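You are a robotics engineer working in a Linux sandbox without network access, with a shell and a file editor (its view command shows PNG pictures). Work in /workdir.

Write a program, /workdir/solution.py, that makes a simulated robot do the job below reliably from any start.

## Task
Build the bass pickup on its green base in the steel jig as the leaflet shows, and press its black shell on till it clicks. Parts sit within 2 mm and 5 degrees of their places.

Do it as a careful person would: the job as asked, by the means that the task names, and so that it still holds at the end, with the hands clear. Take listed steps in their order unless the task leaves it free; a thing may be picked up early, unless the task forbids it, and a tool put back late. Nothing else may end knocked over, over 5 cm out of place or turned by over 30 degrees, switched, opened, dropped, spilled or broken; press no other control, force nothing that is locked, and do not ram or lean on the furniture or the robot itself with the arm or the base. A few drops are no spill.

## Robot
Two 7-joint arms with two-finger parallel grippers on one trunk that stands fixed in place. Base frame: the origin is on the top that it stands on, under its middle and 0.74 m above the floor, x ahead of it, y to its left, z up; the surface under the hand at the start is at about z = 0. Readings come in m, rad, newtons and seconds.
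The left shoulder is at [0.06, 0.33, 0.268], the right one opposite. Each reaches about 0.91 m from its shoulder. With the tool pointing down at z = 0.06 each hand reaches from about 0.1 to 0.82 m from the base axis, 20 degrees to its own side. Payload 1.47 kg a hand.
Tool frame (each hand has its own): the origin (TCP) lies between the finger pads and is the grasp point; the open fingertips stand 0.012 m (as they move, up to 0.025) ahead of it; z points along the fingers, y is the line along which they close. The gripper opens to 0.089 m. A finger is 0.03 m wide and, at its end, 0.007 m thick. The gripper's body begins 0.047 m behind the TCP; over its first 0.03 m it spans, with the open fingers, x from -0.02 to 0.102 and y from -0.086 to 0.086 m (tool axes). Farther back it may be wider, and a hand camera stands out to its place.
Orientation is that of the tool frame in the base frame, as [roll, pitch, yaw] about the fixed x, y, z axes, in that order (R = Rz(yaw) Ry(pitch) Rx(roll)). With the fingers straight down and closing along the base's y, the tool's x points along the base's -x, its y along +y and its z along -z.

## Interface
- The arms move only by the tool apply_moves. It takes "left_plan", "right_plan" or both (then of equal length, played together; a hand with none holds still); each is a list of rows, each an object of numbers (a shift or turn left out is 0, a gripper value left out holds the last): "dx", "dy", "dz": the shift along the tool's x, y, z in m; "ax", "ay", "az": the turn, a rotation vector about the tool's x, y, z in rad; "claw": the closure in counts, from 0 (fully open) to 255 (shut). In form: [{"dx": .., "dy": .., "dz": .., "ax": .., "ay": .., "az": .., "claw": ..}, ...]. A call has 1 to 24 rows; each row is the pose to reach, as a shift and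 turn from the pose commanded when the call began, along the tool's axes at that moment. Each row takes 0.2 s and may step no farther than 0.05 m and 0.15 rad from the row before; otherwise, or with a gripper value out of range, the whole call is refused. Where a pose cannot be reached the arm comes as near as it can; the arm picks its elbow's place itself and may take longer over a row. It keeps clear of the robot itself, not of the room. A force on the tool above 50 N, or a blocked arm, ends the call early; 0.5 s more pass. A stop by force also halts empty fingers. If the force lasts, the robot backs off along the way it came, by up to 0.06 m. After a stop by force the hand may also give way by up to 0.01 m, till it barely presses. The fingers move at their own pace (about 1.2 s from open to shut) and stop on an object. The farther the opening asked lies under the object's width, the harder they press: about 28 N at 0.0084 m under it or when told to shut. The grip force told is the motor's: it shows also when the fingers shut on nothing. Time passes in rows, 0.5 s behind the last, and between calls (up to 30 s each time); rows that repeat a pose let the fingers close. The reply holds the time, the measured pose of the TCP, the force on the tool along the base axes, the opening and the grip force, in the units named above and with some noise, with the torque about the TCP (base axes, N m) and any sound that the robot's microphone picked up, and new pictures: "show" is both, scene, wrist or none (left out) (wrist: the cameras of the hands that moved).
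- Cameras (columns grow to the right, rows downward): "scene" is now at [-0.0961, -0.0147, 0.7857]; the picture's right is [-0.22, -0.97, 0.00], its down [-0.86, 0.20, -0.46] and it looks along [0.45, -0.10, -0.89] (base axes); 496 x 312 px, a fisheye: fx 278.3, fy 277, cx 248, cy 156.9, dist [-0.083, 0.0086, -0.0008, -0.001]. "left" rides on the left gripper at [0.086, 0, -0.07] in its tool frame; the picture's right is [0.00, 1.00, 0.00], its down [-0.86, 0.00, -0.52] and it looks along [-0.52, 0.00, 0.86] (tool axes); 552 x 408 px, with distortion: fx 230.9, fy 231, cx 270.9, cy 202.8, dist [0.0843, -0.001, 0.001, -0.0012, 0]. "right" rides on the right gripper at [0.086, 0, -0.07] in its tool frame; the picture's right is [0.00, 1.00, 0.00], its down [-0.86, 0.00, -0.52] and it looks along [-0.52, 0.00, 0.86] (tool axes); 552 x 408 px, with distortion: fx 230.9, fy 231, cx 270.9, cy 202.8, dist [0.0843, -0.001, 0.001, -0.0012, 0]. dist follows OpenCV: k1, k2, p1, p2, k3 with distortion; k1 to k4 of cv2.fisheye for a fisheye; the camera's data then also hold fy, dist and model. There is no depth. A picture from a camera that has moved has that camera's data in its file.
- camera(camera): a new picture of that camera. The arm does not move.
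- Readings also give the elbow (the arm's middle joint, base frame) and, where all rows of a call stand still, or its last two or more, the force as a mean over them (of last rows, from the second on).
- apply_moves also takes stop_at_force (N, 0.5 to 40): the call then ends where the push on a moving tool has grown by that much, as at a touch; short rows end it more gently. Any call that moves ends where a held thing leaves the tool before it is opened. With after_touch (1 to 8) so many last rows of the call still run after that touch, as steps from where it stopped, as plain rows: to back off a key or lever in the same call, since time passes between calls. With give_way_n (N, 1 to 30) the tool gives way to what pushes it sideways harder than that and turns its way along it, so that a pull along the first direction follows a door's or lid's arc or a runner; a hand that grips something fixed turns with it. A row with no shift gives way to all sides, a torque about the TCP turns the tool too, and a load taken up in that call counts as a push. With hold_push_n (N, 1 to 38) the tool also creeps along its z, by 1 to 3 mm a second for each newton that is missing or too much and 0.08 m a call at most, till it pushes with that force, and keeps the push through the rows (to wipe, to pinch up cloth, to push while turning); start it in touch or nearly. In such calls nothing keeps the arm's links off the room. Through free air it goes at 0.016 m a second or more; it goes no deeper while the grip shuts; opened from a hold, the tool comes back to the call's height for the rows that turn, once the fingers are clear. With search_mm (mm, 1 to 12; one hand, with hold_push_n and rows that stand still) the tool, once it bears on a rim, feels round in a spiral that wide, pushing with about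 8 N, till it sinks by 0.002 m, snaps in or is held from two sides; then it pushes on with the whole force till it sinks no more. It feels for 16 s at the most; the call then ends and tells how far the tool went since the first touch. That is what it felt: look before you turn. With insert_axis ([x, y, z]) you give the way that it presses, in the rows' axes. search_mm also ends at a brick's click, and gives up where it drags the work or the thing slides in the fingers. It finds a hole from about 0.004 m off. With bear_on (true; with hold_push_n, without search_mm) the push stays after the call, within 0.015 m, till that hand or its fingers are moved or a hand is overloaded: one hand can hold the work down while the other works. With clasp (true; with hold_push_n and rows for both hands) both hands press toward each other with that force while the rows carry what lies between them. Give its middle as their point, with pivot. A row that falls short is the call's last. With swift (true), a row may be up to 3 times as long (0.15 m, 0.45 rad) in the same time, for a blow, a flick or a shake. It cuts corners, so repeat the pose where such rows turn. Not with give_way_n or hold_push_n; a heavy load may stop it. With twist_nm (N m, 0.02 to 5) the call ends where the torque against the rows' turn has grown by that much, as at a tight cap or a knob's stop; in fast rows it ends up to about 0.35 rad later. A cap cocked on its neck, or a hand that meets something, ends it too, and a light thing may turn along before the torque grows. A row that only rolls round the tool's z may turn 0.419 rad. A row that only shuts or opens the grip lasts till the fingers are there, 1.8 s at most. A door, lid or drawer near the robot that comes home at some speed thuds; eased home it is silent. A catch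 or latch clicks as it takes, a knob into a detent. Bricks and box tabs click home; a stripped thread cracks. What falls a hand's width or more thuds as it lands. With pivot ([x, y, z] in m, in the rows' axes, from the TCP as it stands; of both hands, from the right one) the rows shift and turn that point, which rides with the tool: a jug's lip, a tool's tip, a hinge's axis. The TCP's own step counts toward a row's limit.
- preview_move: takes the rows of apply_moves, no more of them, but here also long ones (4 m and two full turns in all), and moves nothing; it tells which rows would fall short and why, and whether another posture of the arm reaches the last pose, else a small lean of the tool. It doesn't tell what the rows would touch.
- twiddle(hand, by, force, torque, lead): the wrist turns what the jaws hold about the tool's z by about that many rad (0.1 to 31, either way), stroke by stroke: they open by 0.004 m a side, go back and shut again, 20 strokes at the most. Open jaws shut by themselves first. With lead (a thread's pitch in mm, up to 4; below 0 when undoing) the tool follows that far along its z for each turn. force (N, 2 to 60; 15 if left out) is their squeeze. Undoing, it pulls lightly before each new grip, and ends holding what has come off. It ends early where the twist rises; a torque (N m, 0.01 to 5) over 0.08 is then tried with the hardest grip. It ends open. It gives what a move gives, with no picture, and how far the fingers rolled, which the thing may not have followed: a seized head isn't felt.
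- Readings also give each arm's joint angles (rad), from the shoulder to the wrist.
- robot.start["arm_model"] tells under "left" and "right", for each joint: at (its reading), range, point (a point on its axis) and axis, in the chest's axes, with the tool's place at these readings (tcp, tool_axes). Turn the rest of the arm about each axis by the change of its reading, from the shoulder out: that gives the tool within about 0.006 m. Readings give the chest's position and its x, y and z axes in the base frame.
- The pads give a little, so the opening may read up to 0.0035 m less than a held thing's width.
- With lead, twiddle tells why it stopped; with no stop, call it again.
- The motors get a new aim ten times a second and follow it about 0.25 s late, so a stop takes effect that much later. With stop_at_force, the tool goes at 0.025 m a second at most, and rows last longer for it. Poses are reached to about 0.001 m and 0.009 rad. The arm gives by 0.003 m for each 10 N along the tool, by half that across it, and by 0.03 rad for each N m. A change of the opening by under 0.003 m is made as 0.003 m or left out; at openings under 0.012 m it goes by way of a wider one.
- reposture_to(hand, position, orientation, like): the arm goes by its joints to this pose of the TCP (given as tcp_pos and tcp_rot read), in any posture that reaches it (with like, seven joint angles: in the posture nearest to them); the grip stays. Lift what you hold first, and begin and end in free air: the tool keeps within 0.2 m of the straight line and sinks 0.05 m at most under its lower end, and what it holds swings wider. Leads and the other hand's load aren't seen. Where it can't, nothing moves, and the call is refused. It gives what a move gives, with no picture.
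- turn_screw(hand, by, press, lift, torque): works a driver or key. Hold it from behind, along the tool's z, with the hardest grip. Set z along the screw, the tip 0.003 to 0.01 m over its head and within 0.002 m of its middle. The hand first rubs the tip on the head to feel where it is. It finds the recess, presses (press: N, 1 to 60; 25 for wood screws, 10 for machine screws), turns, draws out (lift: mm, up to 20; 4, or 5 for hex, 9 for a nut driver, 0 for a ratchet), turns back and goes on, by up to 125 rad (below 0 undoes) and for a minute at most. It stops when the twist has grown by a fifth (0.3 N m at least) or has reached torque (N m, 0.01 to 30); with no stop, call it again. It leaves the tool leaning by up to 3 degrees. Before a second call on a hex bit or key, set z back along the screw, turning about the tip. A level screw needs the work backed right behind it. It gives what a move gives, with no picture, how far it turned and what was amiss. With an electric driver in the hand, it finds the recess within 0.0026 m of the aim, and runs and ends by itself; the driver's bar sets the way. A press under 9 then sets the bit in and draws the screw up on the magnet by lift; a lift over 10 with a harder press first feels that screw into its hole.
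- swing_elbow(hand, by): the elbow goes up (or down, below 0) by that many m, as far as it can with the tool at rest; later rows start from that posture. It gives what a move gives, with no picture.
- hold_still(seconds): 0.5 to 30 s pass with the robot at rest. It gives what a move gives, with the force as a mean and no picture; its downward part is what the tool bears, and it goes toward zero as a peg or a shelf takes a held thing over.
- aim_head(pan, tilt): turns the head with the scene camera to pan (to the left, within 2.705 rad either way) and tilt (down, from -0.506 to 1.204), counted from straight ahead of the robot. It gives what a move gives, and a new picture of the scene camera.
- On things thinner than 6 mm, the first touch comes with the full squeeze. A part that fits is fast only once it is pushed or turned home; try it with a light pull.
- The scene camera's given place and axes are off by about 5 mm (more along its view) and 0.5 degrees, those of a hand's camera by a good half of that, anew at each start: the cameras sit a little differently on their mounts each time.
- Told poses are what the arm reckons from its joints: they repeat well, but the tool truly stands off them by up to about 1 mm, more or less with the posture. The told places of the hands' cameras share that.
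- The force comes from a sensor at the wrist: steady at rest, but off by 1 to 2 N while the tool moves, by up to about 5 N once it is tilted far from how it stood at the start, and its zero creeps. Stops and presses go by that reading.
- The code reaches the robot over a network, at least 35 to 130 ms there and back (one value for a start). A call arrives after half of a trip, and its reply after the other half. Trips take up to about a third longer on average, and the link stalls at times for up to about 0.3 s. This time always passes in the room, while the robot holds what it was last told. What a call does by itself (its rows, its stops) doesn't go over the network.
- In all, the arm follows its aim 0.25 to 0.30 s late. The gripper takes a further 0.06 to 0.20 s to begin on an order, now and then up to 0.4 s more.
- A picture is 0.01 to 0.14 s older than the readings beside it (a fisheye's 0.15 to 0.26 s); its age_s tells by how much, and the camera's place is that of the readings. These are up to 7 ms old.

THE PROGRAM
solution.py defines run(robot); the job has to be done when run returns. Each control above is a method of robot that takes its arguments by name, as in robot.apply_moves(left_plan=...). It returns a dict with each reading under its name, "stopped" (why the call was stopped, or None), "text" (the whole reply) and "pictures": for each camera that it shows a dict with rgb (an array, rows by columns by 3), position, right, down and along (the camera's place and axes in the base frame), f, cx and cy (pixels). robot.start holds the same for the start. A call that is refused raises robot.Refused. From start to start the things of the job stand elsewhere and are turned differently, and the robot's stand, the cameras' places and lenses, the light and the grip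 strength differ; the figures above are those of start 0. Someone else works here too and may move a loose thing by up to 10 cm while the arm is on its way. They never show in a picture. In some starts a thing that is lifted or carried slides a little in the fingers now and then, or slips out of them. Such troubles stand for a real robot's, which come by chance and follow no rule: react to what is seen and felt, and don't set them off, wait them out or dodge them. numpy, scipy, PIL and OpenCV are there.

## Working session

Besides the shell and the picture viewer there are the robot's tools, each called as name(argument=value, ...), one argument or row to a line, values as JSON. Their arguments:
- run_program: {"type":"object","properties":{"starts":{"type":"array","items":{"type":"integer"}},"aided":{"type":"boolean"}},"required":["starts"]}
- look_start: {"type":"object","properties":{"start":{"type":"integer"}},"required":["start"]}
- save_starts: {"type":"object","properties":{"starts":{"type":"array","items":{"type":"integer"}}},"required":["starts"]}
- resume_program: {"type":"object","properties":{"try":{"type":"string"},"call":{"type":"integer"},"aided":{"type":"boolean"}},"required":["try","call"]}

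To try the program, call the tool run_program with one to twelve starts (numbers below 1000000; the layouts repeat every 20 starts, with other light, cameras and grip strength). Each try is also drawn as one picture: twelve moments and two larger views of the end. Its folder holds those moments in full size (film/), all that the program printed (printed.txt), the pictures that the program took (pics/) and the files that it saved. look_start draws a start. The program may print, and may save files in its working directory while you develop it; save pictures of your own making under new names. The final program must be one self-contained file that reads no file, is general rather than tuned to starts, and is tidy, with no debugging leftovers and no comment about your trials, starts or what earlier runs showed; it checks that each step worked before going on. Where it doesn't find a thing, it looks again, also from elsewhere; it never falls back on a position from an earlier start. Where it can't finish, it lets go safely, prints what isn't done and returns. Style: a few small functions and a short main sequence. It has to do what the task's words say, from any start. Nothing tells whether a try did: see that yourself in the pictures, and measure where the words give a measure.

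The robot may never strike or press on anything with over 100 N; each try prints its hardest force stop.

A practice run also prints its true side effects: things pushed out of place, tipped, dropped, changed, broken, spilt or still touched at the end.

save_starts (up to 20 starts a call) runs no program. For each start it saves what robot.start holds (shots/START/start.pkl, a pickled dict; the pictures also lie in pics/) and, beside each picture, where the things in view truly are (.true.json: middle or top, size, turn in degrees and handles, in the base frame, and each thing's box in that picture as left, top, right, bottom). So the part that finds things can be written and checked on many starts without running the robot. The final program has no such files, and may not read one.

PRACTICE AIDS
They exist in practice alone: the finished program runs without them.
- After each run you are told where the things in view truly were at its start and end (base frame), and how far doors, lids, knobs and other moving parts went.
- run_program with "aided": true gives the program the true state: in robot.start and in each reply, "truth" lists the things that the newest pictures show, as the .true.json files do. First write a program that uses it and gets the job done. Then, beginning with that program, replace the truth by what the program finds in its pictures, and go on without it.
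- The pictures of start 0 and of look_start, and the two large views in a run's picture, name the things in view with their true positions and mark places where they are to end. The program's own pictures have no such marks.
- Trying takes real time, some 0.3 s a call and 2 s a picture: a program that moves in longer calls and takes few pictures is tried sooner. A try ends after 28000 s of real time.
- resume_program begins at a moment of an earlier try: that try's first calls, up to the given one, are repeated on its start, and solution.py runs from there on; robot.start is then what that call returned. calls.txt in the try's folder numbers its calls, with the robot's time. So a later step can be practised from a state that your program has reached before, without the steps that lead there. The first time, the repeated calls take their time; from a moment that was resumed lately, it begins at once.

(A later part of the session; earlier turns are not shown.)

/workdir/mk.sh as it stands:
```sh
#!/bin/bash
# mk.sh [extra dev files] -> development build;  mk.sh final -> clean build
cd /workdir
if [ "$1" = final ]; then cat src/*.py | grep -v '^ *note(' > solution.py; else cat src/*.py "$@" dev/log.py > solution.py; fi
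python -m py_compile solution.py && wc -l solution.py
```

```bash
cd /workdir; cat src/50_bench.py src/60_grip.py src/65_pick.py
```

```text
# ---------------------------------------------------------------- finding things

HALF_TURN = np.arange(60) * np.pi / 60
PLATE_TOP = 11.65 * MM
USUAL_LEVELS = ((SHELL, 0), (COIL, 0), (KEEPER, 14 * MM), (FERRITE, 14 * MM), (POLE, 0), (LYING_POLE, 0))


def find_jig_and_leaflet(robot):
    for pan, tilt in ((0, 1.1), (0.3, 1.0), (-0.3, 1.0), (0, 0.9), (0.6, 1.15), (-0.6, 1.15)):
        chart = Chart([View(robot.aim_head(pan=pan, tilt=tilt)["pictures"]["scene"])], (0.05, -0.5), (0.75, 0.5), 3 * MM)
        jigs = chart.search(JIG.outline, 0, HALF_TURN - np.pi)
        leaflets = chart.search(leaflet_outline(), 0, np.radians(np.arange(-20, 21)))
        note("scene", [hits[0][0] for hits in (jigs, leaflets) if hits])
        if jigs and leaflets and jigs[0][0] > JIG.least and leaflets[0][0] > 0.4:
            return jigs[0][1], leaflets[0][1]
    raise DeadEnd("the jig and its leaflet were not found")


class Bench:
    """Both hands, and what is known of the things on the table."""

    def __init__(self, robot):
        self.robot = robot
        self.hands = right, left = Hand(robot, "right"), Hand(robot, "left")
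        right.other, left.other = left, right
        self.fixed, self.things, self.tries = [], [], []
        self.jig = self.room = self.low = self.high = self.last_loss = None

    def get_bearings(self):
        jig, leaflet = find_jig_and_leaflet(self.robot)
        self.lay_out(jig, leaflet)
        views = self.calibrate(self.hands[0])
        self.lay_out(self.hands[0].jig, shifted(leaflet, (self.hands[0].jig - jig)[:3, 3] * [1, 1, 0]))
        views += self.sweep(self.hands[0]) + self.calibrate(self.hands[1]) + self.sweep(self.hands[1])
        self.things = self.census(Chart(views, self.low, self.high))
        note("stock", [(t.kind.name[:4], t.pose, t.score) for t in self.things])

    def lay_out(self, jig, leaflet):
        x, y = jig[:2, 3]
        self.jig, self.last_loss, self.fixed = jig, jig[:3, 3], [Thing(JIG, jig)]
        self.room = Room((x + 0.42, y - 0.57), [leaflet, frame([x + 0.18, y + 0.58, 0])])
        self.low, self.high = np.array([0.03, y - 0.52]), np.array([x + 0.4, y + 0.5])
        for hand in self.hands:
            hand.room = self.room

    def park(self, hand):
        spot = downward([0.42, -0.36, 0.36], 1.2) if hand.side == "right" else downward([0.2, 0.6, 0.3], -0.5)
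        if np.linalg.norm((hand.pose - spot)[:3, 3]) > 0.01:
            hand.travel(spot)

    def overlook(self, hand, turned=0.0, back=0.0):
        """A picture of the jig from close above."""
        yaw = heading(self.jig) + (hand.sense + 1) * np.pi / 2 + turned
        hand.travel(downward(carry(frame(self.jig[:3, 3], yaw), [-back, 0, 0.08]), yaw))
        hand.grip(FULL_OPENING)
        return hand.look()

    def calibrate(self, hand):
        """Learn from all round the jig where it stands for this hand and how the camera sits."""
        self.park(hand.other)
        views = []
        for quarters, back in ((2, 0.04), (1, 0.01), (0, 0.04), (0, 0)):
            with contextlib.suppress(Trouble):
                views.append(self.overlook(hand, -hand.sense * quarters * np.pi / 2, back))
        chart = Chart(views, self.jig[:2, 3] - 0.12, self.jig[:2, 3] + 0.12)
        for _, guess in chart.search(JIG.outline, 0, heading(self.jig) + np.radians([-3, 0, 3]))[:3]:
            spread, mount_spread = [.005, .005, .0001, .002, .002, .05], [.003] * 3 + [.006] * 3
            jig, met, _ = fit(JIG.outline, views, guess, spread, mount_spread, (9, 6, 4, 2, 1.5))
            if met > 0.4:
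                height = hand.touch(carry(jig, [-0.061 * hand.sense, 0, PLATE_TOP]), heading(jig) + np.pi / 2)
                note("  plate", height * 1000, hand.force)
                hand.rise()
                jig = shifted(jig, (height if abs(height) < 2 * MM else 0) * UP)
                hand.jig, met, hand.mount = fit(JIG.outline, views, jig, spread, mount_spread, (9, 6, 4, 2, 1.5, 1.5))
                note("jig", hand.side, len(views), hand.jig, met, hand.mount * 1000)
                return [View(view.lens, hand.mount, FULL_OPENING) for view in views]
        raise DeadEnd(f"the {hand.side} hand's camera did not find the jig")

    def sweep(self, hand):
        """Pictures of this hand's side of the table."""
        x, y = self.jig[:2, 3]
        spots = [(0.16, 0.1), (0.18, 0.29), (x + 0.16, 0.29), (x + 0.15, 0.08)]
        return [view for along, out in spots for view in hand.peer((along, y - hand.sense * out), 0.22, lean=0.35)]

    def census(self, chart, levels=()):
        """The loose things on a chart, at their usual levels and at these; a board, stand or tray is kept as fixed."""
        for kind in (BOARD, STAND, TRAY):
            for score, pose in chart.search(kind.outline, 0, HALF_TURN)[:1]:
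                if score > max([kind.least] + [thing.score for thing in self.fixed if thing.kind is kind]):
                    self.fixed = [thing for thing in self.fixed if thing.kind is not kind] + [Thing(kind, pose, score)]
        hits = [Thing(kind, pose, score) for kind, z in dict.fromkeys([*USUAL_LEVELS, *levels])
                for score, pose in chart.search(kind.outline, z, [0] if kind is POLE else HALF_TURN) if score > kind.least]
        found = []
        for thing in sorted(hits, key=lambda hit: (hit.kind.small, 0.1 * (hit.kind is POLE) - hit.score
                                                   - 0.1 * any(map(hit.matches, self.things)) * (not hit.kind.small))):
            if self.may_lie_at(thing.pose[:3, 3]) and not any(map(thing.overlaps, found)):
                if not thing.kind.small or any(view.shows_steel(thing.top()) for view in chart.views):
                    found.append(thing)
        return found

    def may_lie_at(self, spot):
        """Whether a loose part may have its foot there: on the table, the board or the stand."""
        under = [thing for thing in self.fixed if thing.distance(spot, level=True) < MM]
        level = max([0] + [thing.kind.size[2] for thing in under])
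        known = any(thing.kind is BOARD for thing in self.fixed)
        return (self.on_table(spot) and all(thing.kind not in (JIG, TRAY) for thing in under)
                and (abs(spot[2] - level) < 7 * MM or not known))

    def on_table(self, spot):
        feet = [np.linalg.norm((spot - hand.chain.shoulder)[:2]) for hand in self.hands]
        return self.room.distance(spot) > 0.005 and min(feet) > 0.08 and spot[1] < self.jig[1, 3] + 0.44

    def revise(self, views, spot, radius, levels):
        """Put what the views show round a spot in place of what was thought to lie there."""
        found = self.census(Chart(views, spot[:2] - radius - 0.05, spot[:2] + radius + 0.05), levels)
        found = [new for new in found if np.linalg.norm((new.pose[:3, 3] - spot)[:2]) < radius
                 and not (new.kind.small and any(new.overlaps(old) for old in self.things if not old.kind.small))]
        self.things = found + [old for old in self.things if not any(new.overlaps(old) for new in found)]
        return found

    def look_round(self, hand, spot, kinds):
        """Look for things round a spot, and for those of these kinds wherever they may have fallen."""
        hand.rise()
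        levels = [(kind, z) for kind in kinds for z in (0, 11 * MM) if kind.small or kind not in UPRIGHT]
        found = self.revise(hand.peer(spot, 0.2, lean=0.35), spot, 0.14, levels)
        note("round", [(t.kind.name[:4], t.pose, t.score) for t in found])

    def tour(self, kinds):
        """Look all over the table, from the last loss outward, and then again from other places."""
        for shift in (0, 0.085):
            x, y = np.meshgrid(*(np.arange(low + 0.06 + shift, high, 0.17) for low, high in zip(self.low, self.high)))
            spots = filter(self.on_table, np.c_[x.ravel(), y.ravel(), 0 * x.ravel()])
            for spot in sorted(spots, key=lambda spot: np.linalg.norm(spot - self.last_loss)):
                hand = self.hands[int(spot[1] > 0)]
                self.park(hand.other)
                yield self.look_round(hand, spot, kinds)

    def candidates(self, kinds):
        """Things of these kinds, the plainest first and each twice at most; when none is left, more are sought."""
        offered = []
        for _ in itertools.chain([None], self.tour(kinds)):
            while things := [thing for thing in self.things if thing.kind in kinds and sum(map(thing.matches, offered)) < 2]:
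                offered.append(max(things, key=lambda thing: thing.score - 0.2 * len(self.tried_on(thing))))
                yield offered[-1]

    def tried_on(self, thing):
        """The hands and grips that have been tried on a thing where it lies now."""
        return [(hand, grip) for other, hand, grip in self.tries if thing.matches(other)]

    def others(self, thing):
        return [other for other in self.fixed + self.things if other is not thing]

    def forget(self, thing):
        self.things = [other for other in self.things if other is not thing]

    def free_spots(self, near):
        """Spots on the table with room round them, the near ones first."""
        x, y = np.meshgrid(np.arange(0.16, 0.5, 0.025), self.jig[1, 3] + np.arange(-0.35, 0.3, 0.025))
        spots = np.c_[x.ravel(), y.ravel(), 0 * x.ravel()]
        gaps = [thing.distance(spots, level=True) for thing in self.fixed + self.things]
        gaps += [np.linalg.norm((spots - hand.chain.shoulder)[:, :2], axis=1) - 0.14 for hand in self.hands]
        room = np.minimum(np.min(gaps + [self.room.distance(spots) - 0.04], 0), 0.09)
        return spots[np.argsort(0.1 * np.linalg.norm(spots - near, axis=1) - room)]


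# ---------------------------------------------------------------- picking up

PLAY = 0.012
STEEP = 1.2  # leaning this far, the hand can take a lying pole piece so as to set it on its end


class Grip(collections.namedtuple("Grip", "turned offset lean shallow")):
    """A way to hold a thing: turned from its length, offset from its middle, leaning, and by a share less deep."""

    def width(self, kind):
        return kind.size[1] if kind is POLE else np.abs([np.sin(self.turned), np.cos(self.turned)]) @ kind.size[:2]

    def opening(self, kind):
        return self.width(kind) + PLAY * (1 - self.shallow)

    def pose(self, thing):
        kind, tool = thing.kind, downward([0, 0, 0], heading(thing.pose) + self.turned, self.lean)
        contact = [-0.008 * np.sign(self.lean), 0, tip_reach(self.width(kind))]
        top = carry(thing.pose, turn(self.turned * UP) @ [self.offset, 0, kind.size[2]])
        depth = kind.depth * (1 - self.shallow) - 0.007 * abs(np.sin(self.lean))
        return shifted(tool, top - depth * UP - carry(tool, contact))


def grips(kind):
    """The ways to hold a thing of this kind, and what each costs."""
    along, across = [(0, 0), (np.pi, 0)], [(np.pi / 2, 9), (-np.pi / 2, 9)]
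    short = [(0, 0, 0), (.005, 0, .5), (-.005, 0, .5), (.009, 0, 1), (-.009, 0, 1), (.014, 0, 3), (-.014, 0, 3),
             (0, -.3, 3), (0, .3, 3), (0, .6, 5)]
    long = [(share * kind.size[0], lean, 5 * abs(share) + 8 * abs(lean))
            for share in (0, .12, -.12, .24, -.24, .35, -.35) for lean in (0, -.25, .25, .5, .7)]
    if kind is POLE:
        ways = [([(turned, 0) for turned in np.arange(0, 2 * np.pi, np.pi / 12)], short)]
    elif kind is LYING_POLE:
        ways = [(along + across + [(turned + askew, 8) for turned, _ in along for askew in (-0.5, 0.5)], short)]
    else:
        ways = [(along, long), (across * bool(kind.size[0] + PLAY < FULL_OPENING), [(0, 0, 0), (.005, .3, 1), (.005, .6, 2)])]
    if kind in UPRIGHT:
        yield from ((Grip(turned, 0, STEEP, 0), -6) for turned, _ in (along if kind.small else across))
    for turns, holds in ways:
        for (turned, a), (offset, lean, b), (shallow, c) in itertools.product(turns, holds, ((0, 0), (.3, 5), (.5, 9))):
            yield Grip(turned, offset, lean, shallow), a + b + c


def ranked_grips(bench, hands, thing):
    """Hands and grips for a thing, first those that keep well clear of all else and have not been tried on it."""
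    others = [other for other in bench.others(thing) if other.distance(thing.middle(), level=True) < 0.15]
    tried, queue = bench.tried_on(thing), []
    for grip, cost in grips(thing.kind):
        points = carry(grip.pose(thing), np.r_[finger_points(grip.opening(thing.kind)), BODY])
        gap = min([1] + [other.distance(points).min() for other in others])
        for hand in hands if gap > -1.5 * MM else ():
            again = sum(1 + 2 * (grip.turned == old.turned) + 2 * (grip == old) for user, old in tried if user is hand)
            queue.append((cost + again + 400 * max(0.008 - gap, 0) + 4000 * max(MM - gap, 0) + 0.3, len(queue), False, hand, grip))
    heapq.heapify(queue)
    while queue:
        cost, number, weighed, hand, grip = heapq.heappop(queue)
        if weighed:
            yield hand, grip
            continue
        pose = grip.pose(thing)
        for effort in hand.options(shifted(pose, CLEAR * UP), grip.opening(thing.kind), pose)[1][:1]:
            reach = np.linalg.norm(pose[:2, 3] - hand.chain.shoulder[:2])
            heapq.heappush(queue, (cost - 0.3 + effort + 3 * abs(reach - 0.35), number, True, hand, grip))


def held(hand, thing, grip):
    """The thing in the tool's frame, squared up between the pads; the opening tells which way up it is."""
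    local = Thing(thing.kind, np.linalg.inv(hand.pose) @ thing.pose)
    kind, up, across = thing.kind, unit(local.pose[:3, 2] * [1, 0, 1]), np.array([0, -1, 0])
    by_ends = hand.opening > kind.size[1] + 5 * MM
    if grip.lean == STEEP:
        kind, up = UPRIGHT[kind], np.cross(up, across)
    elif not by_ends:
        kind = min(kind, FALLEN.get(kind, UPRIGHT.get(kind, kind)), key=lambda form: abs(form.size[1] - hand.opening))
    axes = np.c_[np.cross(across, up), across, up] @ turn(by_ends * np.pi / 2 * UP)
    return Thing(kind, frame(local.middle() * [1, 0, 1] - up * kind.size[2] / 2, axes=axes))


def close_in(bench, kinds):
    """Go to a thing of these kinds and see it from above; gives the hand, the thing and the view."""
    for thing in bench.candidates(kinds):
        spot = thing.pose[:3, 3]
        for hand, grip in itertools.islice(ranked_grips(bench, bench.hands, thing), 1):
            bench.park(hand.other)
            views = (hand.peer(spot, 0.15, [heading(thing.pose) + grip.turned])
                     or hand.peer(spot, 0.15) or hand.peer(spot, 0.22, lean=0.35))
            for new in filter(thing.matches, bench.revise(views, spot, 0.06, [(thing.kind, spot[2])])):
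                return hand, new, views
            print(f"the {thing.kind.name} is no longer at {spot.round(3)}")
            bench.forget(thing)
            bench.look_round(hand, spot, kinds)
    raise DeadEnd(f"no {kinds[0].name} was found within reach")


def hover(bench, hand, thing):
    """Bring the open fingers close over a thing; gives the grip that they are set for."""
    for _, grip in itertools.islice(ranked_grips(bench, [hand], thing), 6):
        note("pick", thing.kind.name, hand.side, thing.pose, thing.score, np.degrees(grip.turned), grip.shallow, grip.offset * 1000, grip.lean)
        bench.tries.append((copy.copy(thing), hand, grip))
        pose = grip.pose(thing)
        hand.rise()
        hand.grip(grip.opening(thing.kind))
        with contextlib.suppress(Trouble):
            hand.travel(shifted(pose, CLEAR * UP), pose)
            if hand.reaches(pose):
                hand.move(shifted(pose, 0.022 * UP), pace=0.005, stop_at_force=4)
                return grip
    raise Trouble(f"the {hand.side} hand cannot get at the {thing.kind.name}")


def locate(bench, thing, views):
    """Fit a thing to the views, lying flat or else, if others bear it, higher, lower or tilted; tells if it is there."""
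    def trial(pose, spread):
        pose, met, _ = fit(kind.outline, views, pose, np.array(spread))
        return min(met, fit(kind.outline, views[-1:], pose, np.array(spread) / 4, reaches=(2,))[1]), pose

    kind, turning = thing.kind, .0001 if thing.kind is POLE else .05
    trials = [trial(thing.pose, [.003, .003, .00005 if kind in (FERRITE, LYING_POLE) else .001, .002, .002, turning])]
    if trials[0][0] < 0.5 and any(map(thing.overlaps, bench.others(thing))):
        sight = views[0].camera[:3, 3] - thing.middle()
        rolls, pitches = (0, -.25, .25)[:1 + 2 * (kind in (COIL, SHELL))], (0, -.15, .15, -.33, .33)[:1 if kind.small else 5]
        for rise, roll, pitch in itertools.product(np.arange(-12, 13, 4) * MM, rolls, pitches):
            start = stepped(shifted(thing.pose, rise * sight / sight[2]), np.r_[0, 0, 0, roll, pitch, 0])
            if Thing(kind, start).corners()[:, 2].min() > -4 * MM:
                met, pose = trial(start, [.003, .003, .002, .1 * (len(rolls) > 1), .1 * (len(pitches) > 1), turning])
                trials.append((met - 0.12, pose))
    met, thing.pose = max(trials, key=lambda result: result[0])
    note("  fit", thing.pose, met, len(trials), true=(kind, thing.pose))
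    return met > 0.15


def aim_at(bench, hand, thing, views):
    """Hover over a thing that the views show and find just how it lies; gives the grip."""
    for _ in range(2):
        grip, guess = hover(bench, hand, thing), thing.pose
        if not locate(bench, thing, views + [hand.look()]):
            raise Trouble(f"the {thing.kind.name} is no longer under the hand")
        if abs(thing.pose[2, 3] - guess[2, 3]) < 3 * MM and abs(tilt(thing.pose) - tilt(guess)) < 0.1:
            break
    return grip


def take(hand, thing, grip, deeper=0.0):
    """Lower the fingers round a thing, shut them and lift it."""
    pose = grip.pose(thing)
    hand.move(shifted(pose, 0.018 * UP))
    touched = hand.move(shifted(pose, -deeper * UP), pace=0.004, stop_at_force=4)
    hand.look()
    note("  down", (hand.pose - pose)[:3, 3] * 1000, hand.force, bool(hand.reply["stopped"]))
    if (hand.pose - pose)[2, 3] > deeper + min(thing.kind.depth * (1 - grip.shallow) - MM, 5 * MM):
        raise Trouble(f"the fingers met something beside the {thing.kind.name}")
    if touched:
        hand.move(shifted(hand.aim, 0.3 * MM * UP))
    hand.grip(0)
    hand.load = held(hand, thing, grip)
    hand.rise()


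def resting_place(bench, hand):
    """The load as it would lie on a free part of the table, fit to be taken up again, and the tool's pose for that."""
    points = np.r_[finger_points(hand.opening + PLAY), BODY]
    yaws = heading(hand.pose @ hand.load.pose) + np.radians([0, 45, -45, 90, -90, 135, -135, 180])
    for spot, yaw in itertools.product(bench.free_spots(hand.pose[:3, 3])[:80:4], yaws):
        rest = Thing(hand.load.kind, frame(spot, yaw))
        pose = rest.pose @ np.linalg.inv(hand.load.pose)
        costs = hand.options(shifted(pose, CLEAR * UP), hand.opening, pose)[1]
        gap = min(other.distance(np.r_[carry(pose, points), rest.corners()]).min() for other in bench.others(rest))
        if len(costs) and costs[0] < 3 and gap > 0.01:
            for _, grip in itertools.islice(ranked_grips(bench, [hand], rest), 1):
                if grip.lean == STEEP * (rest.kind in UPRIGHT):
                    return rest, pose
    raise Trouble(f"there is no room to put the {hand.load.kind.name} down")


def put_down(bench, hand):
    """Set the held thing on a free part of the table."""
    for _ in range(4):
        hand.rise()
        rest, pose = resting_place(bench, hand)
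        with contextlib.suppress(Trouble):
            hand.travel(shifted(pose, (CLEAR + 0.01) * UP), pose)
            hand.move(shifted(pose, -8 * MM * UP), pace=3 * MM, stop_at_force=3)
            note("  put", rest.pose, (hand.pose - pose)[:3, 3] * 1000, hand.force, hand.opening * 1000)
            if carry(hand.pose, hand.extremes())[:, 2].min() < 13 * MM:
                hand.release(PLAY)
                bench.last_loss = rest.pose[:3, 3]
                return bench.things.append(rest)
        bench.fixed.append(Thing(OBSTACLE, rest.pose))
    raise Trouble(f"the {hand.load.kind.name} could not be put down")


def pick(bench, kinds):
    """Take up a thing of the first of these kinds, setting it straight first if need be; gives the hand that holds it."""
    for _ in range(5):
        hand, thing, views = close_in(bench, kinds)
        bench.forget(thing)
        bench.last_loss = thing.pose[:3, 3]
        grip = aim_at(bench, hand, thing, views)
        take(hand, thing, grip)
        square = tilt(thing.pose) < 0.06 and abs(grip.lean) < 0.35 and abs(hand.opening - kinds[0].size[1]) < 1.2 * MM
        if square and hand.load.kind is kinds[0]:
            return hand
        put_down(bench, hand)
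    raise Trouble(f"the {kinds[0].name} does not come to lie straight")


def drag(hand, stray):
    """Slide a part on the jig lengthwise outward, under the fingertips."""
    along = stray.pose[:3, 0]
    outward = along * [1, 1, 0] * np.sign(along @ ((stray.middle() - hand.jig[:3, 3]) * [1, 1, 0] + 0.1 * UP))
    if abs(hand.touch(stray.top(), heading(stray.pose) % np.pi)) < 5 * MM:
        hand.move(shifted(hand.aim, 0.6 * stray.kind.size[0] * outward), pace=2 * MM, hold_push_n=4, stop_at_force=12)
        hand.aim = hand.pose
    hand.rise()


def clear_away(bench, stray):
    """Take a part that has fallen on the jig off it; shift it if the fingers cannot get hold of it."""
    hand, _ = next(ranked_grips(bench, bench.hands, stray), (None, None))
    if hand and len(bench.tried_on(stray)) % 3 < 2:
        bench.park(hand.other)
        take(hand, stray, hover(bench, hand, stray), deeper=2 * MM)
        put_down(bench, hand)
    else:
        bench.tries.append((stray, None, None))
        drag(bench.hands[0], stray)
```

```bash
cd /workdir; cat src/68_watch.py src/70_build.py; cat dev/torture.py
```

```text
# ---------------------------------------------------------------- watching the jig

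STATIONS = ((0, 0.04), (-np.pi / 2, 0.01), (-np.pi, 0.04))  # the right hand's turn and its step back from the jig's middle
CHANGED = np.array([0.15, 0.06, 0.06, 1], np.float32)  # changes of the tones that tell of another thing


def difference(before, now, jig):
    """A view like the later one whose only tone is how surely each pixel has changed, leaving out shadows on colour."""
    marks = carry(jig, list(itertools.product((-.058, .058), (-.02, .02), [PLATE_TOP])))
    warp = cv2.getPerspectiveTransform(*(view.project(marks + 0.008 * UP).astype(np.float32) for view in (before, now)))
    old = cv2.warpPerspective(before.tones, warp, now.rgb.shape[1::-1], borderValue=[np.nan] * 4)
    new, near = now.tones - np.nanmedian(now.tones - old, (0, 1)), np.ones((3, 3))
    rise, fall = np.clip([new - cv2.dilate(old, near), cv2.erode(old, near) - new], 0, 1)
    steel = np.nanmedian(before.sample(before.project(marks[None])), (0, 1))
    fall[..., LIGHT] *= np.abs(new - steel)[..., [GREEN, WARM]].sum(-1) < 0.09
    view = copy.copy(now)
    view.tones = cv2.GaussianBlur(np.clip((np.maximum(rise, fall) / CHANGED).max(-1) - 0.4, 0, 1), (0, 0), 1)
    return view


class Watch:
    """Tells what has come onto the jig since its pictures were last kept."""

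    def __init__(self, bench):
        self.bench, self.hand = bench, bench.hands[0]
        self.kept, self.views, self.changes = {}, {}, []

    def look(self):
        self.bench.park(self.hand.other)
        self.views = {}
        for station in STATIONS:
            with contextlib.suppress(Trouble):
                self.views[station] = self.bench.overlook(self.hand, *station)
        if not self.views:
            raise DeadEnd("the jig cannot be seen")
        self.changes = [difference(self.kept[at], view, self.hand.jig) for at, view in self.views.items() if at in self.kept]

    def keep(self):
        self.kept = self.views

    def changed(self, points):
        """For each view and each row of points: the share of them at which it has changed."""
        shares = np.array([view.sample(view.project(points)) for view in self.changes])
        return np.where(np.isnan(shares), 0.3, shares).mean(-1)

    def shows(self, thing):
        """How surely a thing's top has come to be where it is said to be."""
        top = np.array(list(itertools.product(np.linspace(-.3, .3, 9), np.linspace(-.3, .3, 5), [1]))) * thing.kind.size
        return self.changed(carry(thing.pose, top)[None]).mean()

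    def rate(self, kind, trials):
        """How much of the change a part would explain at each of these places and turns, from 1 down."""
        along = np.linspace(-.46, .46, 4 if kind.small else 12)
        inside = np.array(list(itertools.product(along, (-.36, 0, .36), (-.36, .36)))) * kind.size
        axes = Rotation.from_euler("xyz", trials[:, 3:]).as_matrix()
        points = inside @ axes.mT + trials[:, None, :3]
        sights = [unit(view.camera[:3, 3] - trials[:, :3]) for view in self.changes]
        faces = kind.size.prod() / kind.size
        areas = np.array([np.abs(np.einsum("nab,na->nb", axes, sight)) @ faces for sight in sights]) / faces[2]
        solids = [thing for thing in self.bench.fixed if thing.overlaps(self.bench.fixed[0])]
        gaps = np.min([thing.distance(points) for thing in solids] + [points[..., 2]], 0)
        afloat = gaps.reshape(len(trials), 2, -1).min(2).max(1) - 0.14 * kind.size[2] - MM
        sunk = np.clip(-gaps / (2 * MM), 0, 1).mean(1)
        return (areas * (self.changed(points) - 0.3)).mean(0) - 1.5 * sunk - 40 * np.maximum(afloat, 0)

    def explain(self, kind):
        """A part of this kind, lying anyhow on or by the jig, that best explains the change."""
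        chance = np.random.default_rng(0)
        reach = JIG.size[1::-1] / 2 + kind.size[0] / 2
        ranges = np.array([*reach, .028, 0 if kind.size[1] < 0.02 else 0.6, np.pi / 2 if kind.small else 0.6, np.pi])
        middle = np.r_[self.hand.jig[:2, 3], 0.03, 0, 0, 0]
        trials = middle + chance.uniform(-1, 1, (10000, 6)) * ranges
        for spread in np.geomspace(0.25, 0.015, 16):
            scores = self.rate(kind, trials)
            best = trials[np.argsort(-scores)[:80]]
            steps = chance.normal(0, spread, (1000, 6)) * [.04, .04, .03, 1, 1.5, 2]
            trials = np.r_[best, np.clip(chance.choice(best, 1000) + steps, middle - ranges, middle + ranges)]
        pose = frame(best[0, :3], axes=Rotation.from_euler("xyz", best[0, 3:]).as_matrix())
        if kind.small and tilt(pose) > 1.1:
            kind, pose = POLE, frame(best[0, :3])
        return Thing(kind, pose @ frame(-UP * kind.size[2] / 2), scores.max())

    def stray(self, kind):
        """A part of this kind that has fallen on the jig, if there is one."""
        for _ in range(3):
            stray = self.explain(LYING_POLE if kind is POLE else kind)
            note("  stray", stray.kind.name, stray.pose, stray.score, true=(stray.kind, stray.pose))
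            if stray.score < 0.3:
                return None
            if stray.overlaps(self.bench.fixed[0]) and len(self.bench.tried_on(stray)) < 6:
                return stray
            for view in self.changes:
                view.hide(stray.corners(2 * MM))
        return None


# ---------------------------------------------------------------- building

class Step:
    """A part's place on the base, the height at which it meets its guide, and that of what is under the fingers; in mm."""

    def __init__(self, kind, place, rim, floor):
        self.kind, self.place, self.rim, self.floor = kind, np.array(place) * MM, rim * MM, floor * MM


STEPS = [Step(KEEPER, (0, -12, 14.5), 17.5, 17.5), Step(KEEPER, (0, 12, 14.5), 17.5, 17.5),
         Step(FERRITE, (0, 0, 14.5), 17.5, 21.5),
         Step(COIL, (0, -12, 21.5), 34, 21.5), Step(COIL, (0, 12, 21.5), 34, 21.5),
         *(Step(POLE, (x, y, 21.5), 33.5, 33.5) for x in (-28.5, -9.5, 9.5, 28.5) for y in (-12, 12)),
         Step(SHELL, (0, 0, 14.5), 38, 14.5)]
SHELL_SPAN = 0.038  # at this opening the fingertips bear on the shell beside its holes


class Work:
    """The pickup so far, and how its base lies in the jig."""

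    def __init__(self):
        self.done, self.play = [], np.eye(4)

    def left(self):
        return [step for step in STEPS if step not in self.done]

    def floor(self, step):
        """The height of what is under the fingers as they put a part in."""
        return step.floor + COIL.size[2] * (step.kind is COIL and self.done[-1].kind is COIL)

    def outline(self):
        outline = base_outline(bare=not self.done)
        for step in STEPS:
            if step.kind is COIL:
                outline.join(*(COIL.outline, step.place) if step in self.done else [pins_outline(step.place[1] / MM)])
        return outline

    def measure(self, hand, views):
        base, met, _ = fit(self.outline(), views, hand.jig @ self.play, [.001, .001, .0001, .0001, .0001, .01], reaches=(4, 2, 1.5))
        note("  base", np.linalg.inv(hand.jig) @ base, met, true=(JIG, base))
        if met > 0.25:
            self.play = np.linalg.inv(hand.jig) @ base

    def seated(self, hand, step):
        """The step's part where it belongs, as this hand reckons and facing the way that it works."""
        return Thing(step.kind, hand.jig @ self.play @ frame(step.place, (hand.sense + 1) * np.pi / 2))


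def measure_load(hand, view):
    load = hand.load
    pose, met, _ = fit(load.kind.over_base, [view], hand.pose @ load.pose, [.002, .0002, .001, .002, .03, .005])
    note("  load", np.linalg.inv(hand.pose @ load.pose) @ pose, met, true=(load.kind, hand.pose @ load.pose))
    if met > 0.35:
        load.pose = np.linalg.inv(hand.pose) @ pose


def insert(hand, work, step):
    """Carry the held part over its place, lower it in and let go."""
    def tool(height):
        return shifted(work.seated(hand, step).pose @ np.linalg.inv(hand.load.pose), (height - step.place[2]) * UP)

    def foot():
        return (np.linalg.inv(hand.jig) @ hand.pose @ hand.load.pose)[2, 3]

    hand.travel(tool(CLEAR), tool(step.place[2]))
    view = hand.look()
    measure_load(hand, view)
    view.hide(Thing(step.kind, hand.pose @ hand.load.pose).corners(MM))
    work.measure(hand, [view])
    above = step.rim + 2.5 * MM
    hand.move(shifted(tool(above), (hand.aim - hand.pose)[:3, 3] / 2), pace=0.005, stop_at_force=4)
    for _ in range(4):
        hand.look()
        miss = (tool(above) - hand.pose)[:3, 3] * [1, 1, 0]
        note("  miss", miss * 1000, true=(step.kind, work.seated(hand, step).pose))
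        if np.abs(miss).max() < 0.55 * MM:
            break
        hand.move(shifted(hand.aim, 0.8 * miss))
    tips = carry(np.linalg.inv(hand.load.pose), finger_points(hand.opening))[:, 2].min()
    lowest = max(step.place[2], work.floor(step) - tips)
    hand.move(shifted(hand.aim, (lowest - 3 * MM - foot()) * UP), pace=1.5 * MM, stop_at_force=4)
    note("  in", foot() * 1000, lowest * 1000, hand.force, bool(hand.reply["stopped"]))
    if foot() > lowest + 1.5 * MM:
        hand.move(hand.aim, rest=2, hold_push_n=8, search_mm=3, insert_axis=(-hand.aim[2, :3]).tolist())
        hand.aim = hand.pose
        note("  search", foot() * 1000, (hand.pose - tool(above))[:2, 3] * 1000, hand.force, (hand.reply["stopped"] or "")[:60])
    if foot() > lowest + max(2.5 * MM, (step.rim - lowest) / 2):
        raise Trouble(f"the {step.kind.name} does not go in")
    hand.release(7 * MM)


def feel(hand, part, force=4):
    """How far above its place the top of a part is felt."""
    height = hand.touch(part.top(), heading(part.pose), SHELL_SPAN * (part.kind is SHELL), force)
    note("  touch", height * 1000, force, hand.clicked)
    return height


def accept(bench, watch, work, kind):
    """See and feel whether a new part of this kind is in a seat, and rub it in if it nearly is."""
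    hand, leeway = watch.hand, 2.5 * MM if kind is SHELL else 0.8 * MM
    for size in (3, 5, 2, 7, 0):
        watch.look()
        step = max((step for step in work.left() if step.kind is kind), key=lambda step: watch.shows(work.seated(hand, step)))
        part = work.seated(hand, step)
        note("  shows", STEPS.index(step), watch.shows(part), true=(kind, part.pose))
        if watch.shows(part) < 0.5:
            return False
        height = feel(hand, part)
        if leeway < height < 4 * MM and size:
            hand.wiggle(size * MM)
        hand.rise()
        if -2 * MM < height <= leeway:
            work.done.append(step)
            bench.fixed.append(part)
            work.measure(hand, list(watch.views.values()))
            watch.keep()
            return True
        if not leeway < height < 4 * MM:
            break
    return False


def let_go(bench):
    """Set down what the working hand still holds, on a free spot or else where it is, and lift the hand clear."""
    hand = min(bench.hands, key=lambda hand: hand.pose[2, 3])
    with contextlib.suppress(Trouble, Slip):
        if hand.load:
            put_down(bench, hand)
    with contextlib.suppress(Slip):
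        if hand.load:
            hand.move(shifted(hand.aim, -hand.pose[2, 3] * UP), pace=0.005, stop_at_force=3)
    bench.last_loss = hand.pose[:3, 3] * [1, 1, 0]
    hand.release(PLAY)


def add_part(bench, watch, work):
    """Put the next part in; whatever goes wrong, see what became of it and go on from there."""
    step, stray = work.left()[0], None
    kinds = (step.kind, FALLEN[step.kind]) if step.kind in FALLEN else (step.kind,)
    note("STEP", STEPS.index(step), step.kind.name, state=(bench, work))
    for _ in range(20):
        try:
            if stray:
                clear_away(bench, stray)
            else:
                insert(pick(bench, kinds), work, step)
        except (Trouble, Slip) as trouble:
            print(trouble)
            let_go(bench)
            note("  lost", look=bench, kind=step.kind)
        if accept(bench, watch, work, step.kind):
            return
        stray = watch.stray(step.kind)
        if not stray:
            hand = bench.hands[int(bench.last_loss[1] > 0)]
            bench.park(hand.other)
            bench.look_round(hand, bench.last_loss, kinds)
    raise DeadEnd(f"the {step.kind.name} could not be put in")


def press_shell(bench, work):
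    """Press the shell down till it has clicked and stays down."""
    hand = bench.hands[0]
    shell = work.seated(hand, STEPS[-1])
    for force in (24, 30, 36):
        feel(hand, shell, force)
        hand.rise()
        height = feel(hand, shell)
        hand.rise()
        if height < (0.9 * MM if hand.clicked or hand.other.clicked else 0.4 * MM):
            return
    raise DeadEnd("the shell did not click")


def run(robot):
    bench, work = Bench(robot), Work()
    watch = Watch(bench)
    try:
        bench.get_bearings()
        watch.look()
        watch.keep()
        while work.left():
            add_part(bench, watch, work)
        press_shell(bench, work)
    except (DeadEnd, Trouble, Slip) as trouble:
        print(f"{trouble}; not done:", *(step.kind.name + "," for step in work.left()), "pressing the shell home")
        let_go(bench)
    for hand in bench.hands if bench.room else ():
        with contextlib.suppress(Trouble):
            bench.park(hand)


_insert = insert
RNG = np.random.default_rng(int(__import__("time").time() * 1000) % 100000)
DROPS = collections.Counter()
CHANCE = {"keeper bar": .6, "ferrite bar": .7, "coil": .6, "pole piece": 0.4, "shell": 1}
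def insert(hand, work, step):
    DROPS[step] += 1
    if DROPS[step] == 1 and RNG.random() < CHANCE[step.kind.name]:
        where = RNG.choice(["lift", "way", "near", "over", "low"], p=[.15, .25, .2, .25, .15])
        pose = shifted(work.seated(hand, step).pose @ np.linalg.inv(hand.load.pose), (CLEAR - step.place[2]) * UP)
        way = (hand.pose - pose)[:3, 3]
        if where in ("way", "near"):
            s = RNG.random() if where == "way" else min(1, RNG.uniform(0.005, .06) / np.linalg.norm(way))
            pose = frame(pose[:3, 3] + s * way, axes=turn(s * wrapped(heading(hand.pose) - heading(pose)) * UP) @ pose[:3, :3])
        if where != "lift": hand.travel(pose)
        if where == "low": hand.move(shifted(pose, (step.rim + .004 - CLEAR) * RNG.uniform(.4, 1) * UP))
        note("DROP", where, np.linalg.inv(hand.jig) @ hand.pose @ hand.load.pose)
        hand.load = None
        hand.grip(hand.opening + 0.008)
        raise Slip("dropped on purpose")
    _insert(hand, work, step)
```

```bash
cd /workdir; ./mk.sh dev/torture.py; cat dev/log.py; cat dev/sum.py; cat dev/ed.py
```

```text
1520 solution.py


import pickle, sys, time
LOG = open("log.txt", "w"); TRUTH = {"now": [], "n": 0, "seen": set()}
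NAMES = {"jig": "pickup base", "keeper bar": "keeper", "ferrite bar": "ferrite", "coil": "coil", "pole piece": "pole p", "shell": "shell"}
def fmt(v):
    if isinstance(v, np.ndarray) and v.shape == (4, 4):
        e = np.degrees(Rotation.from_matrix(v[:3, :3]).as_euler("xyz"))
        return "<%.1f %.1f %.1f|%.1f %.1f %.1f>" % (*(v[:3, 3] * 1000), *e)
    if isinstance(v, np.ndarray): return "[" + " ".join("%.1f" % x for x in v.ravel()) + "]"
    if isinstance(v, (float, np.floating)): return "%.2f" % v
    if isinstance(v, (list, tuple)): return "(" + " ".join(fmt(x) for x in v) + ")"
    return str(v).replace("\n", " / ")
KINDS = {k.name: k for k in list(globals().values()) if isinstance(k, Kind)}
def save_state(bench, work):
    pack = lambda things: [(t.kind.name, t.pose, t.score) for t in things]
    pickle.dump(dict(hands=[(h.jig, h.mount, h.bias) for h in bench.hands], fixed=pack(bench.fixed), things=pack(bench.things), jig=bench.jig,
                     leaflet=bench.room.leaflets[0], done=[STEPS.index(s) for s in work.done], play=work.play), open("state_%d.pkl" % TRUTH["n"], "wb"))
def load_state(robot, path):
    S = pickle.load(open(path, "rb")); bench, work = Bench(robot), Work()
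    for h, (jig, mount, bias) in zip(bench.hands, S["hands"]):
        h.jig, h.mount, h.bias = jig, mount, bias; h.read(robot.start); h.aim = h.pose
    bench.lay_out(S["jig"], S["leaflet"])
    bench.fixed, bench.things = ([Thing(KINDS[k], p, s) for k, p, s in S[n]] for n in ("fixed", "things"))
    work.done, work.play = [STEPS[i] for i in S["done"]], S["play"]
    return bench, work
def note(*a, true=None, look=None, kind=None, state=None):
    if state: save_state(*state)
    s = " ".join(fmt(v) for v in a)
    if true is not None:
        T = [t for t in TRUTH["now"] if NAMES.get(true[0].name, "pole p") in t["name"]]
        if T:
            t = min(T, key=lambda t: np.linalg.norm(np.array(t["centre"][:2]) - true[1][:2, 3]))
            d = true[1][:3, :3].T @ (np.r_[t["centre"][:2], t["foot_top_z"][0]] - true[1][:3, 3]) * 1000
            s += " TRUE %s yaw %.0f tilt %s" % (fmt(d), (t["yaw"] - np.degrees(heading(true[1])) + 90) % 180 - 90, t.get("tilt"))
    if look is not None:
        seen = {}
        for c in ("left", "right", "scene"):
            look.robot.camera(camera=c)
            for t in TRUTH["now"]:
                if NAMES.get(kind.name, "pole p") in t["name"]: seen[tuple(t["centre"])] = t
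        s += " " + str([(t["centre"], t["foot_top_z"][0], t["yaw"], t["tilt"]) for t in seen.values() if t["tilt"] > 1 or not kind.small or tuple(t["centre"]) not in TRUTH["seen"] and abs(t["centre"][2] - 0.03) > 0.0015])
    print("%d %s" % (TRUTH["n"], s), file=LOG, flush=True)
_print = print
def print(*a, **k):
    _print(*a, **k)
    if "file" not in k: _print("%d !!" % TRUTH["n"], *a, file=LOG, flush=True)
_run = run
def run(robot):
    PICS = []
    def wrap(name):
        f = getattr(robot, name)
        def g(**k):
            try: r = f(**k)
            except robot.Refused as e:
                note("  REFUSED", name, str(e)[:120]); raise
            TRUTH["n"] += 1
            if r.get("pictures"):
                TRUTH["now"] = r.get("truth", [])
                if TRUTH["n"] < 60: TRUTH["seen"] |= {tuple(t["centre"]) for t in TRUTH["now"]}
                PICS.append((TRUTH["n"], {c: {a: b for a, b in p.items() if a != "rgb"} for c, p in r["pictures"].items()}, TRUTH["now"]))
            if name != "preview_move" and (r.get("stopped") and "stop_at_force" not in k and "search_mm" not in k and "left the tool" not in r["stopped"] or "out of reach" in r["text"]):
                side = k.get("hand") or ("left" if "left_plan" in k else "right")
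                note("  STOP", name, side, np.array(r[side + "_tcp_pos"]) * 1000, r[side + "_joint angles"], (r["stopped"] or "out of reach")[:110])
            for l in r["text"].split("\n"):
                if "heard" in l: note("  HEARD", name, l)
            return r
        setattr(robot, name, g)
    for name in ("camera", "aim_head", "apply_moves", "reposture_to", "hold_still", "preview_move"): wrap(name)
    try: _run(robot)
    finally:
        pickle.dump(PICS, open("truth.pkl", "wb")); _print("calls", TRUTH["n"], "pics", len(PICS), "cpu", round(time.process_time()))
import sys,glob,re
# compact digest of runs
for d in sorted(glob.glob('/workdir/runs/%s*'%sys.argv[1]),key=lambda d:int(d.split('start')[-1])):
    try: L=open(d+'/log.txt').read().split('\n')
    except OSError: print(d,'no log'); continue
    out=[]; step=None; ev=[]
    for l in L:
        w=l.split()
        if len(w)<2: continue
        k=w[1]
        if k=='STEP': step=w[2]; out.append('\n' if step in('5',) else '|'); out.append(step+':')
        elif k=='touch': out.append('t%.1f%s'%(float(w[2]),'*' if w[-1]=='True' else ''))
        elif k=='shows': out.append('v%.1f'%float(w[3]))
        elif k=='press': out.append('p%.1f%s'%(float(w[2]),'*' if w[3]=='True' else ''))
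        elif k=='search': out.append('S%.1f'%float(w[2]))
        elif k=='in' and float(w[2])-float(w[3])>1.5: out.append('in+%.1f'%(float(w[2])-float(w[3])))
        elif k=='placed': out.append('m'+l.split('> ')[1].split()[0][1:])
        elif k=='load' and float(l.split('> ')[1].split()[0])<0.4: out.append('LOAD'+l.split('> ')[1].split()[0])
        elif k=='stray' and float(l.split('> ')[1].split()[0])>0.1 or k in('!!','opening','put','DROP','STOP','REFUSED') and 'on purpose' not in l or k=='HEARD' and 'snap' not in l: ev.append('   [%s] %s'%(step,l[:int(sys.argv[2]) if len(sys.argv)>2 else 200]))
    print(d.split('/')[-1],' '.join(out).replace(': ',':').replace('\n ','\n   ')); 
    if ev: print('\n'.join(ev[:int(sys.argv[3]) if len(sys.argv)>3 else 14]))
import glob
def sub(a,b):
    fs=[f for f in sorted(glob.glob('/workdir/src/*.py')) if a in open(f).read()]
    assert len(fs)==1 and open(fs[0]).read().count(a)==1,(fs,a)
    s=open(fs[0]).read(); open(fs[0],'w').write(s.replace(a,b))
def between(a,z,b):
    """replace from a up to (not including) z"""
    fs=[f for f in sorted(glob.glob('/workdir/src/*.py')) if a in open(f).read()]
    assert len(fs)==1 and open(fs[0]).read().count(a)==1,(fs,a)
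    s=open(fs[0]).read(); i=s.index(a); j=s.index(z,i+1) if z else len(s); open(fs[0],'w').write(s[:i]+b+s[j:])
```

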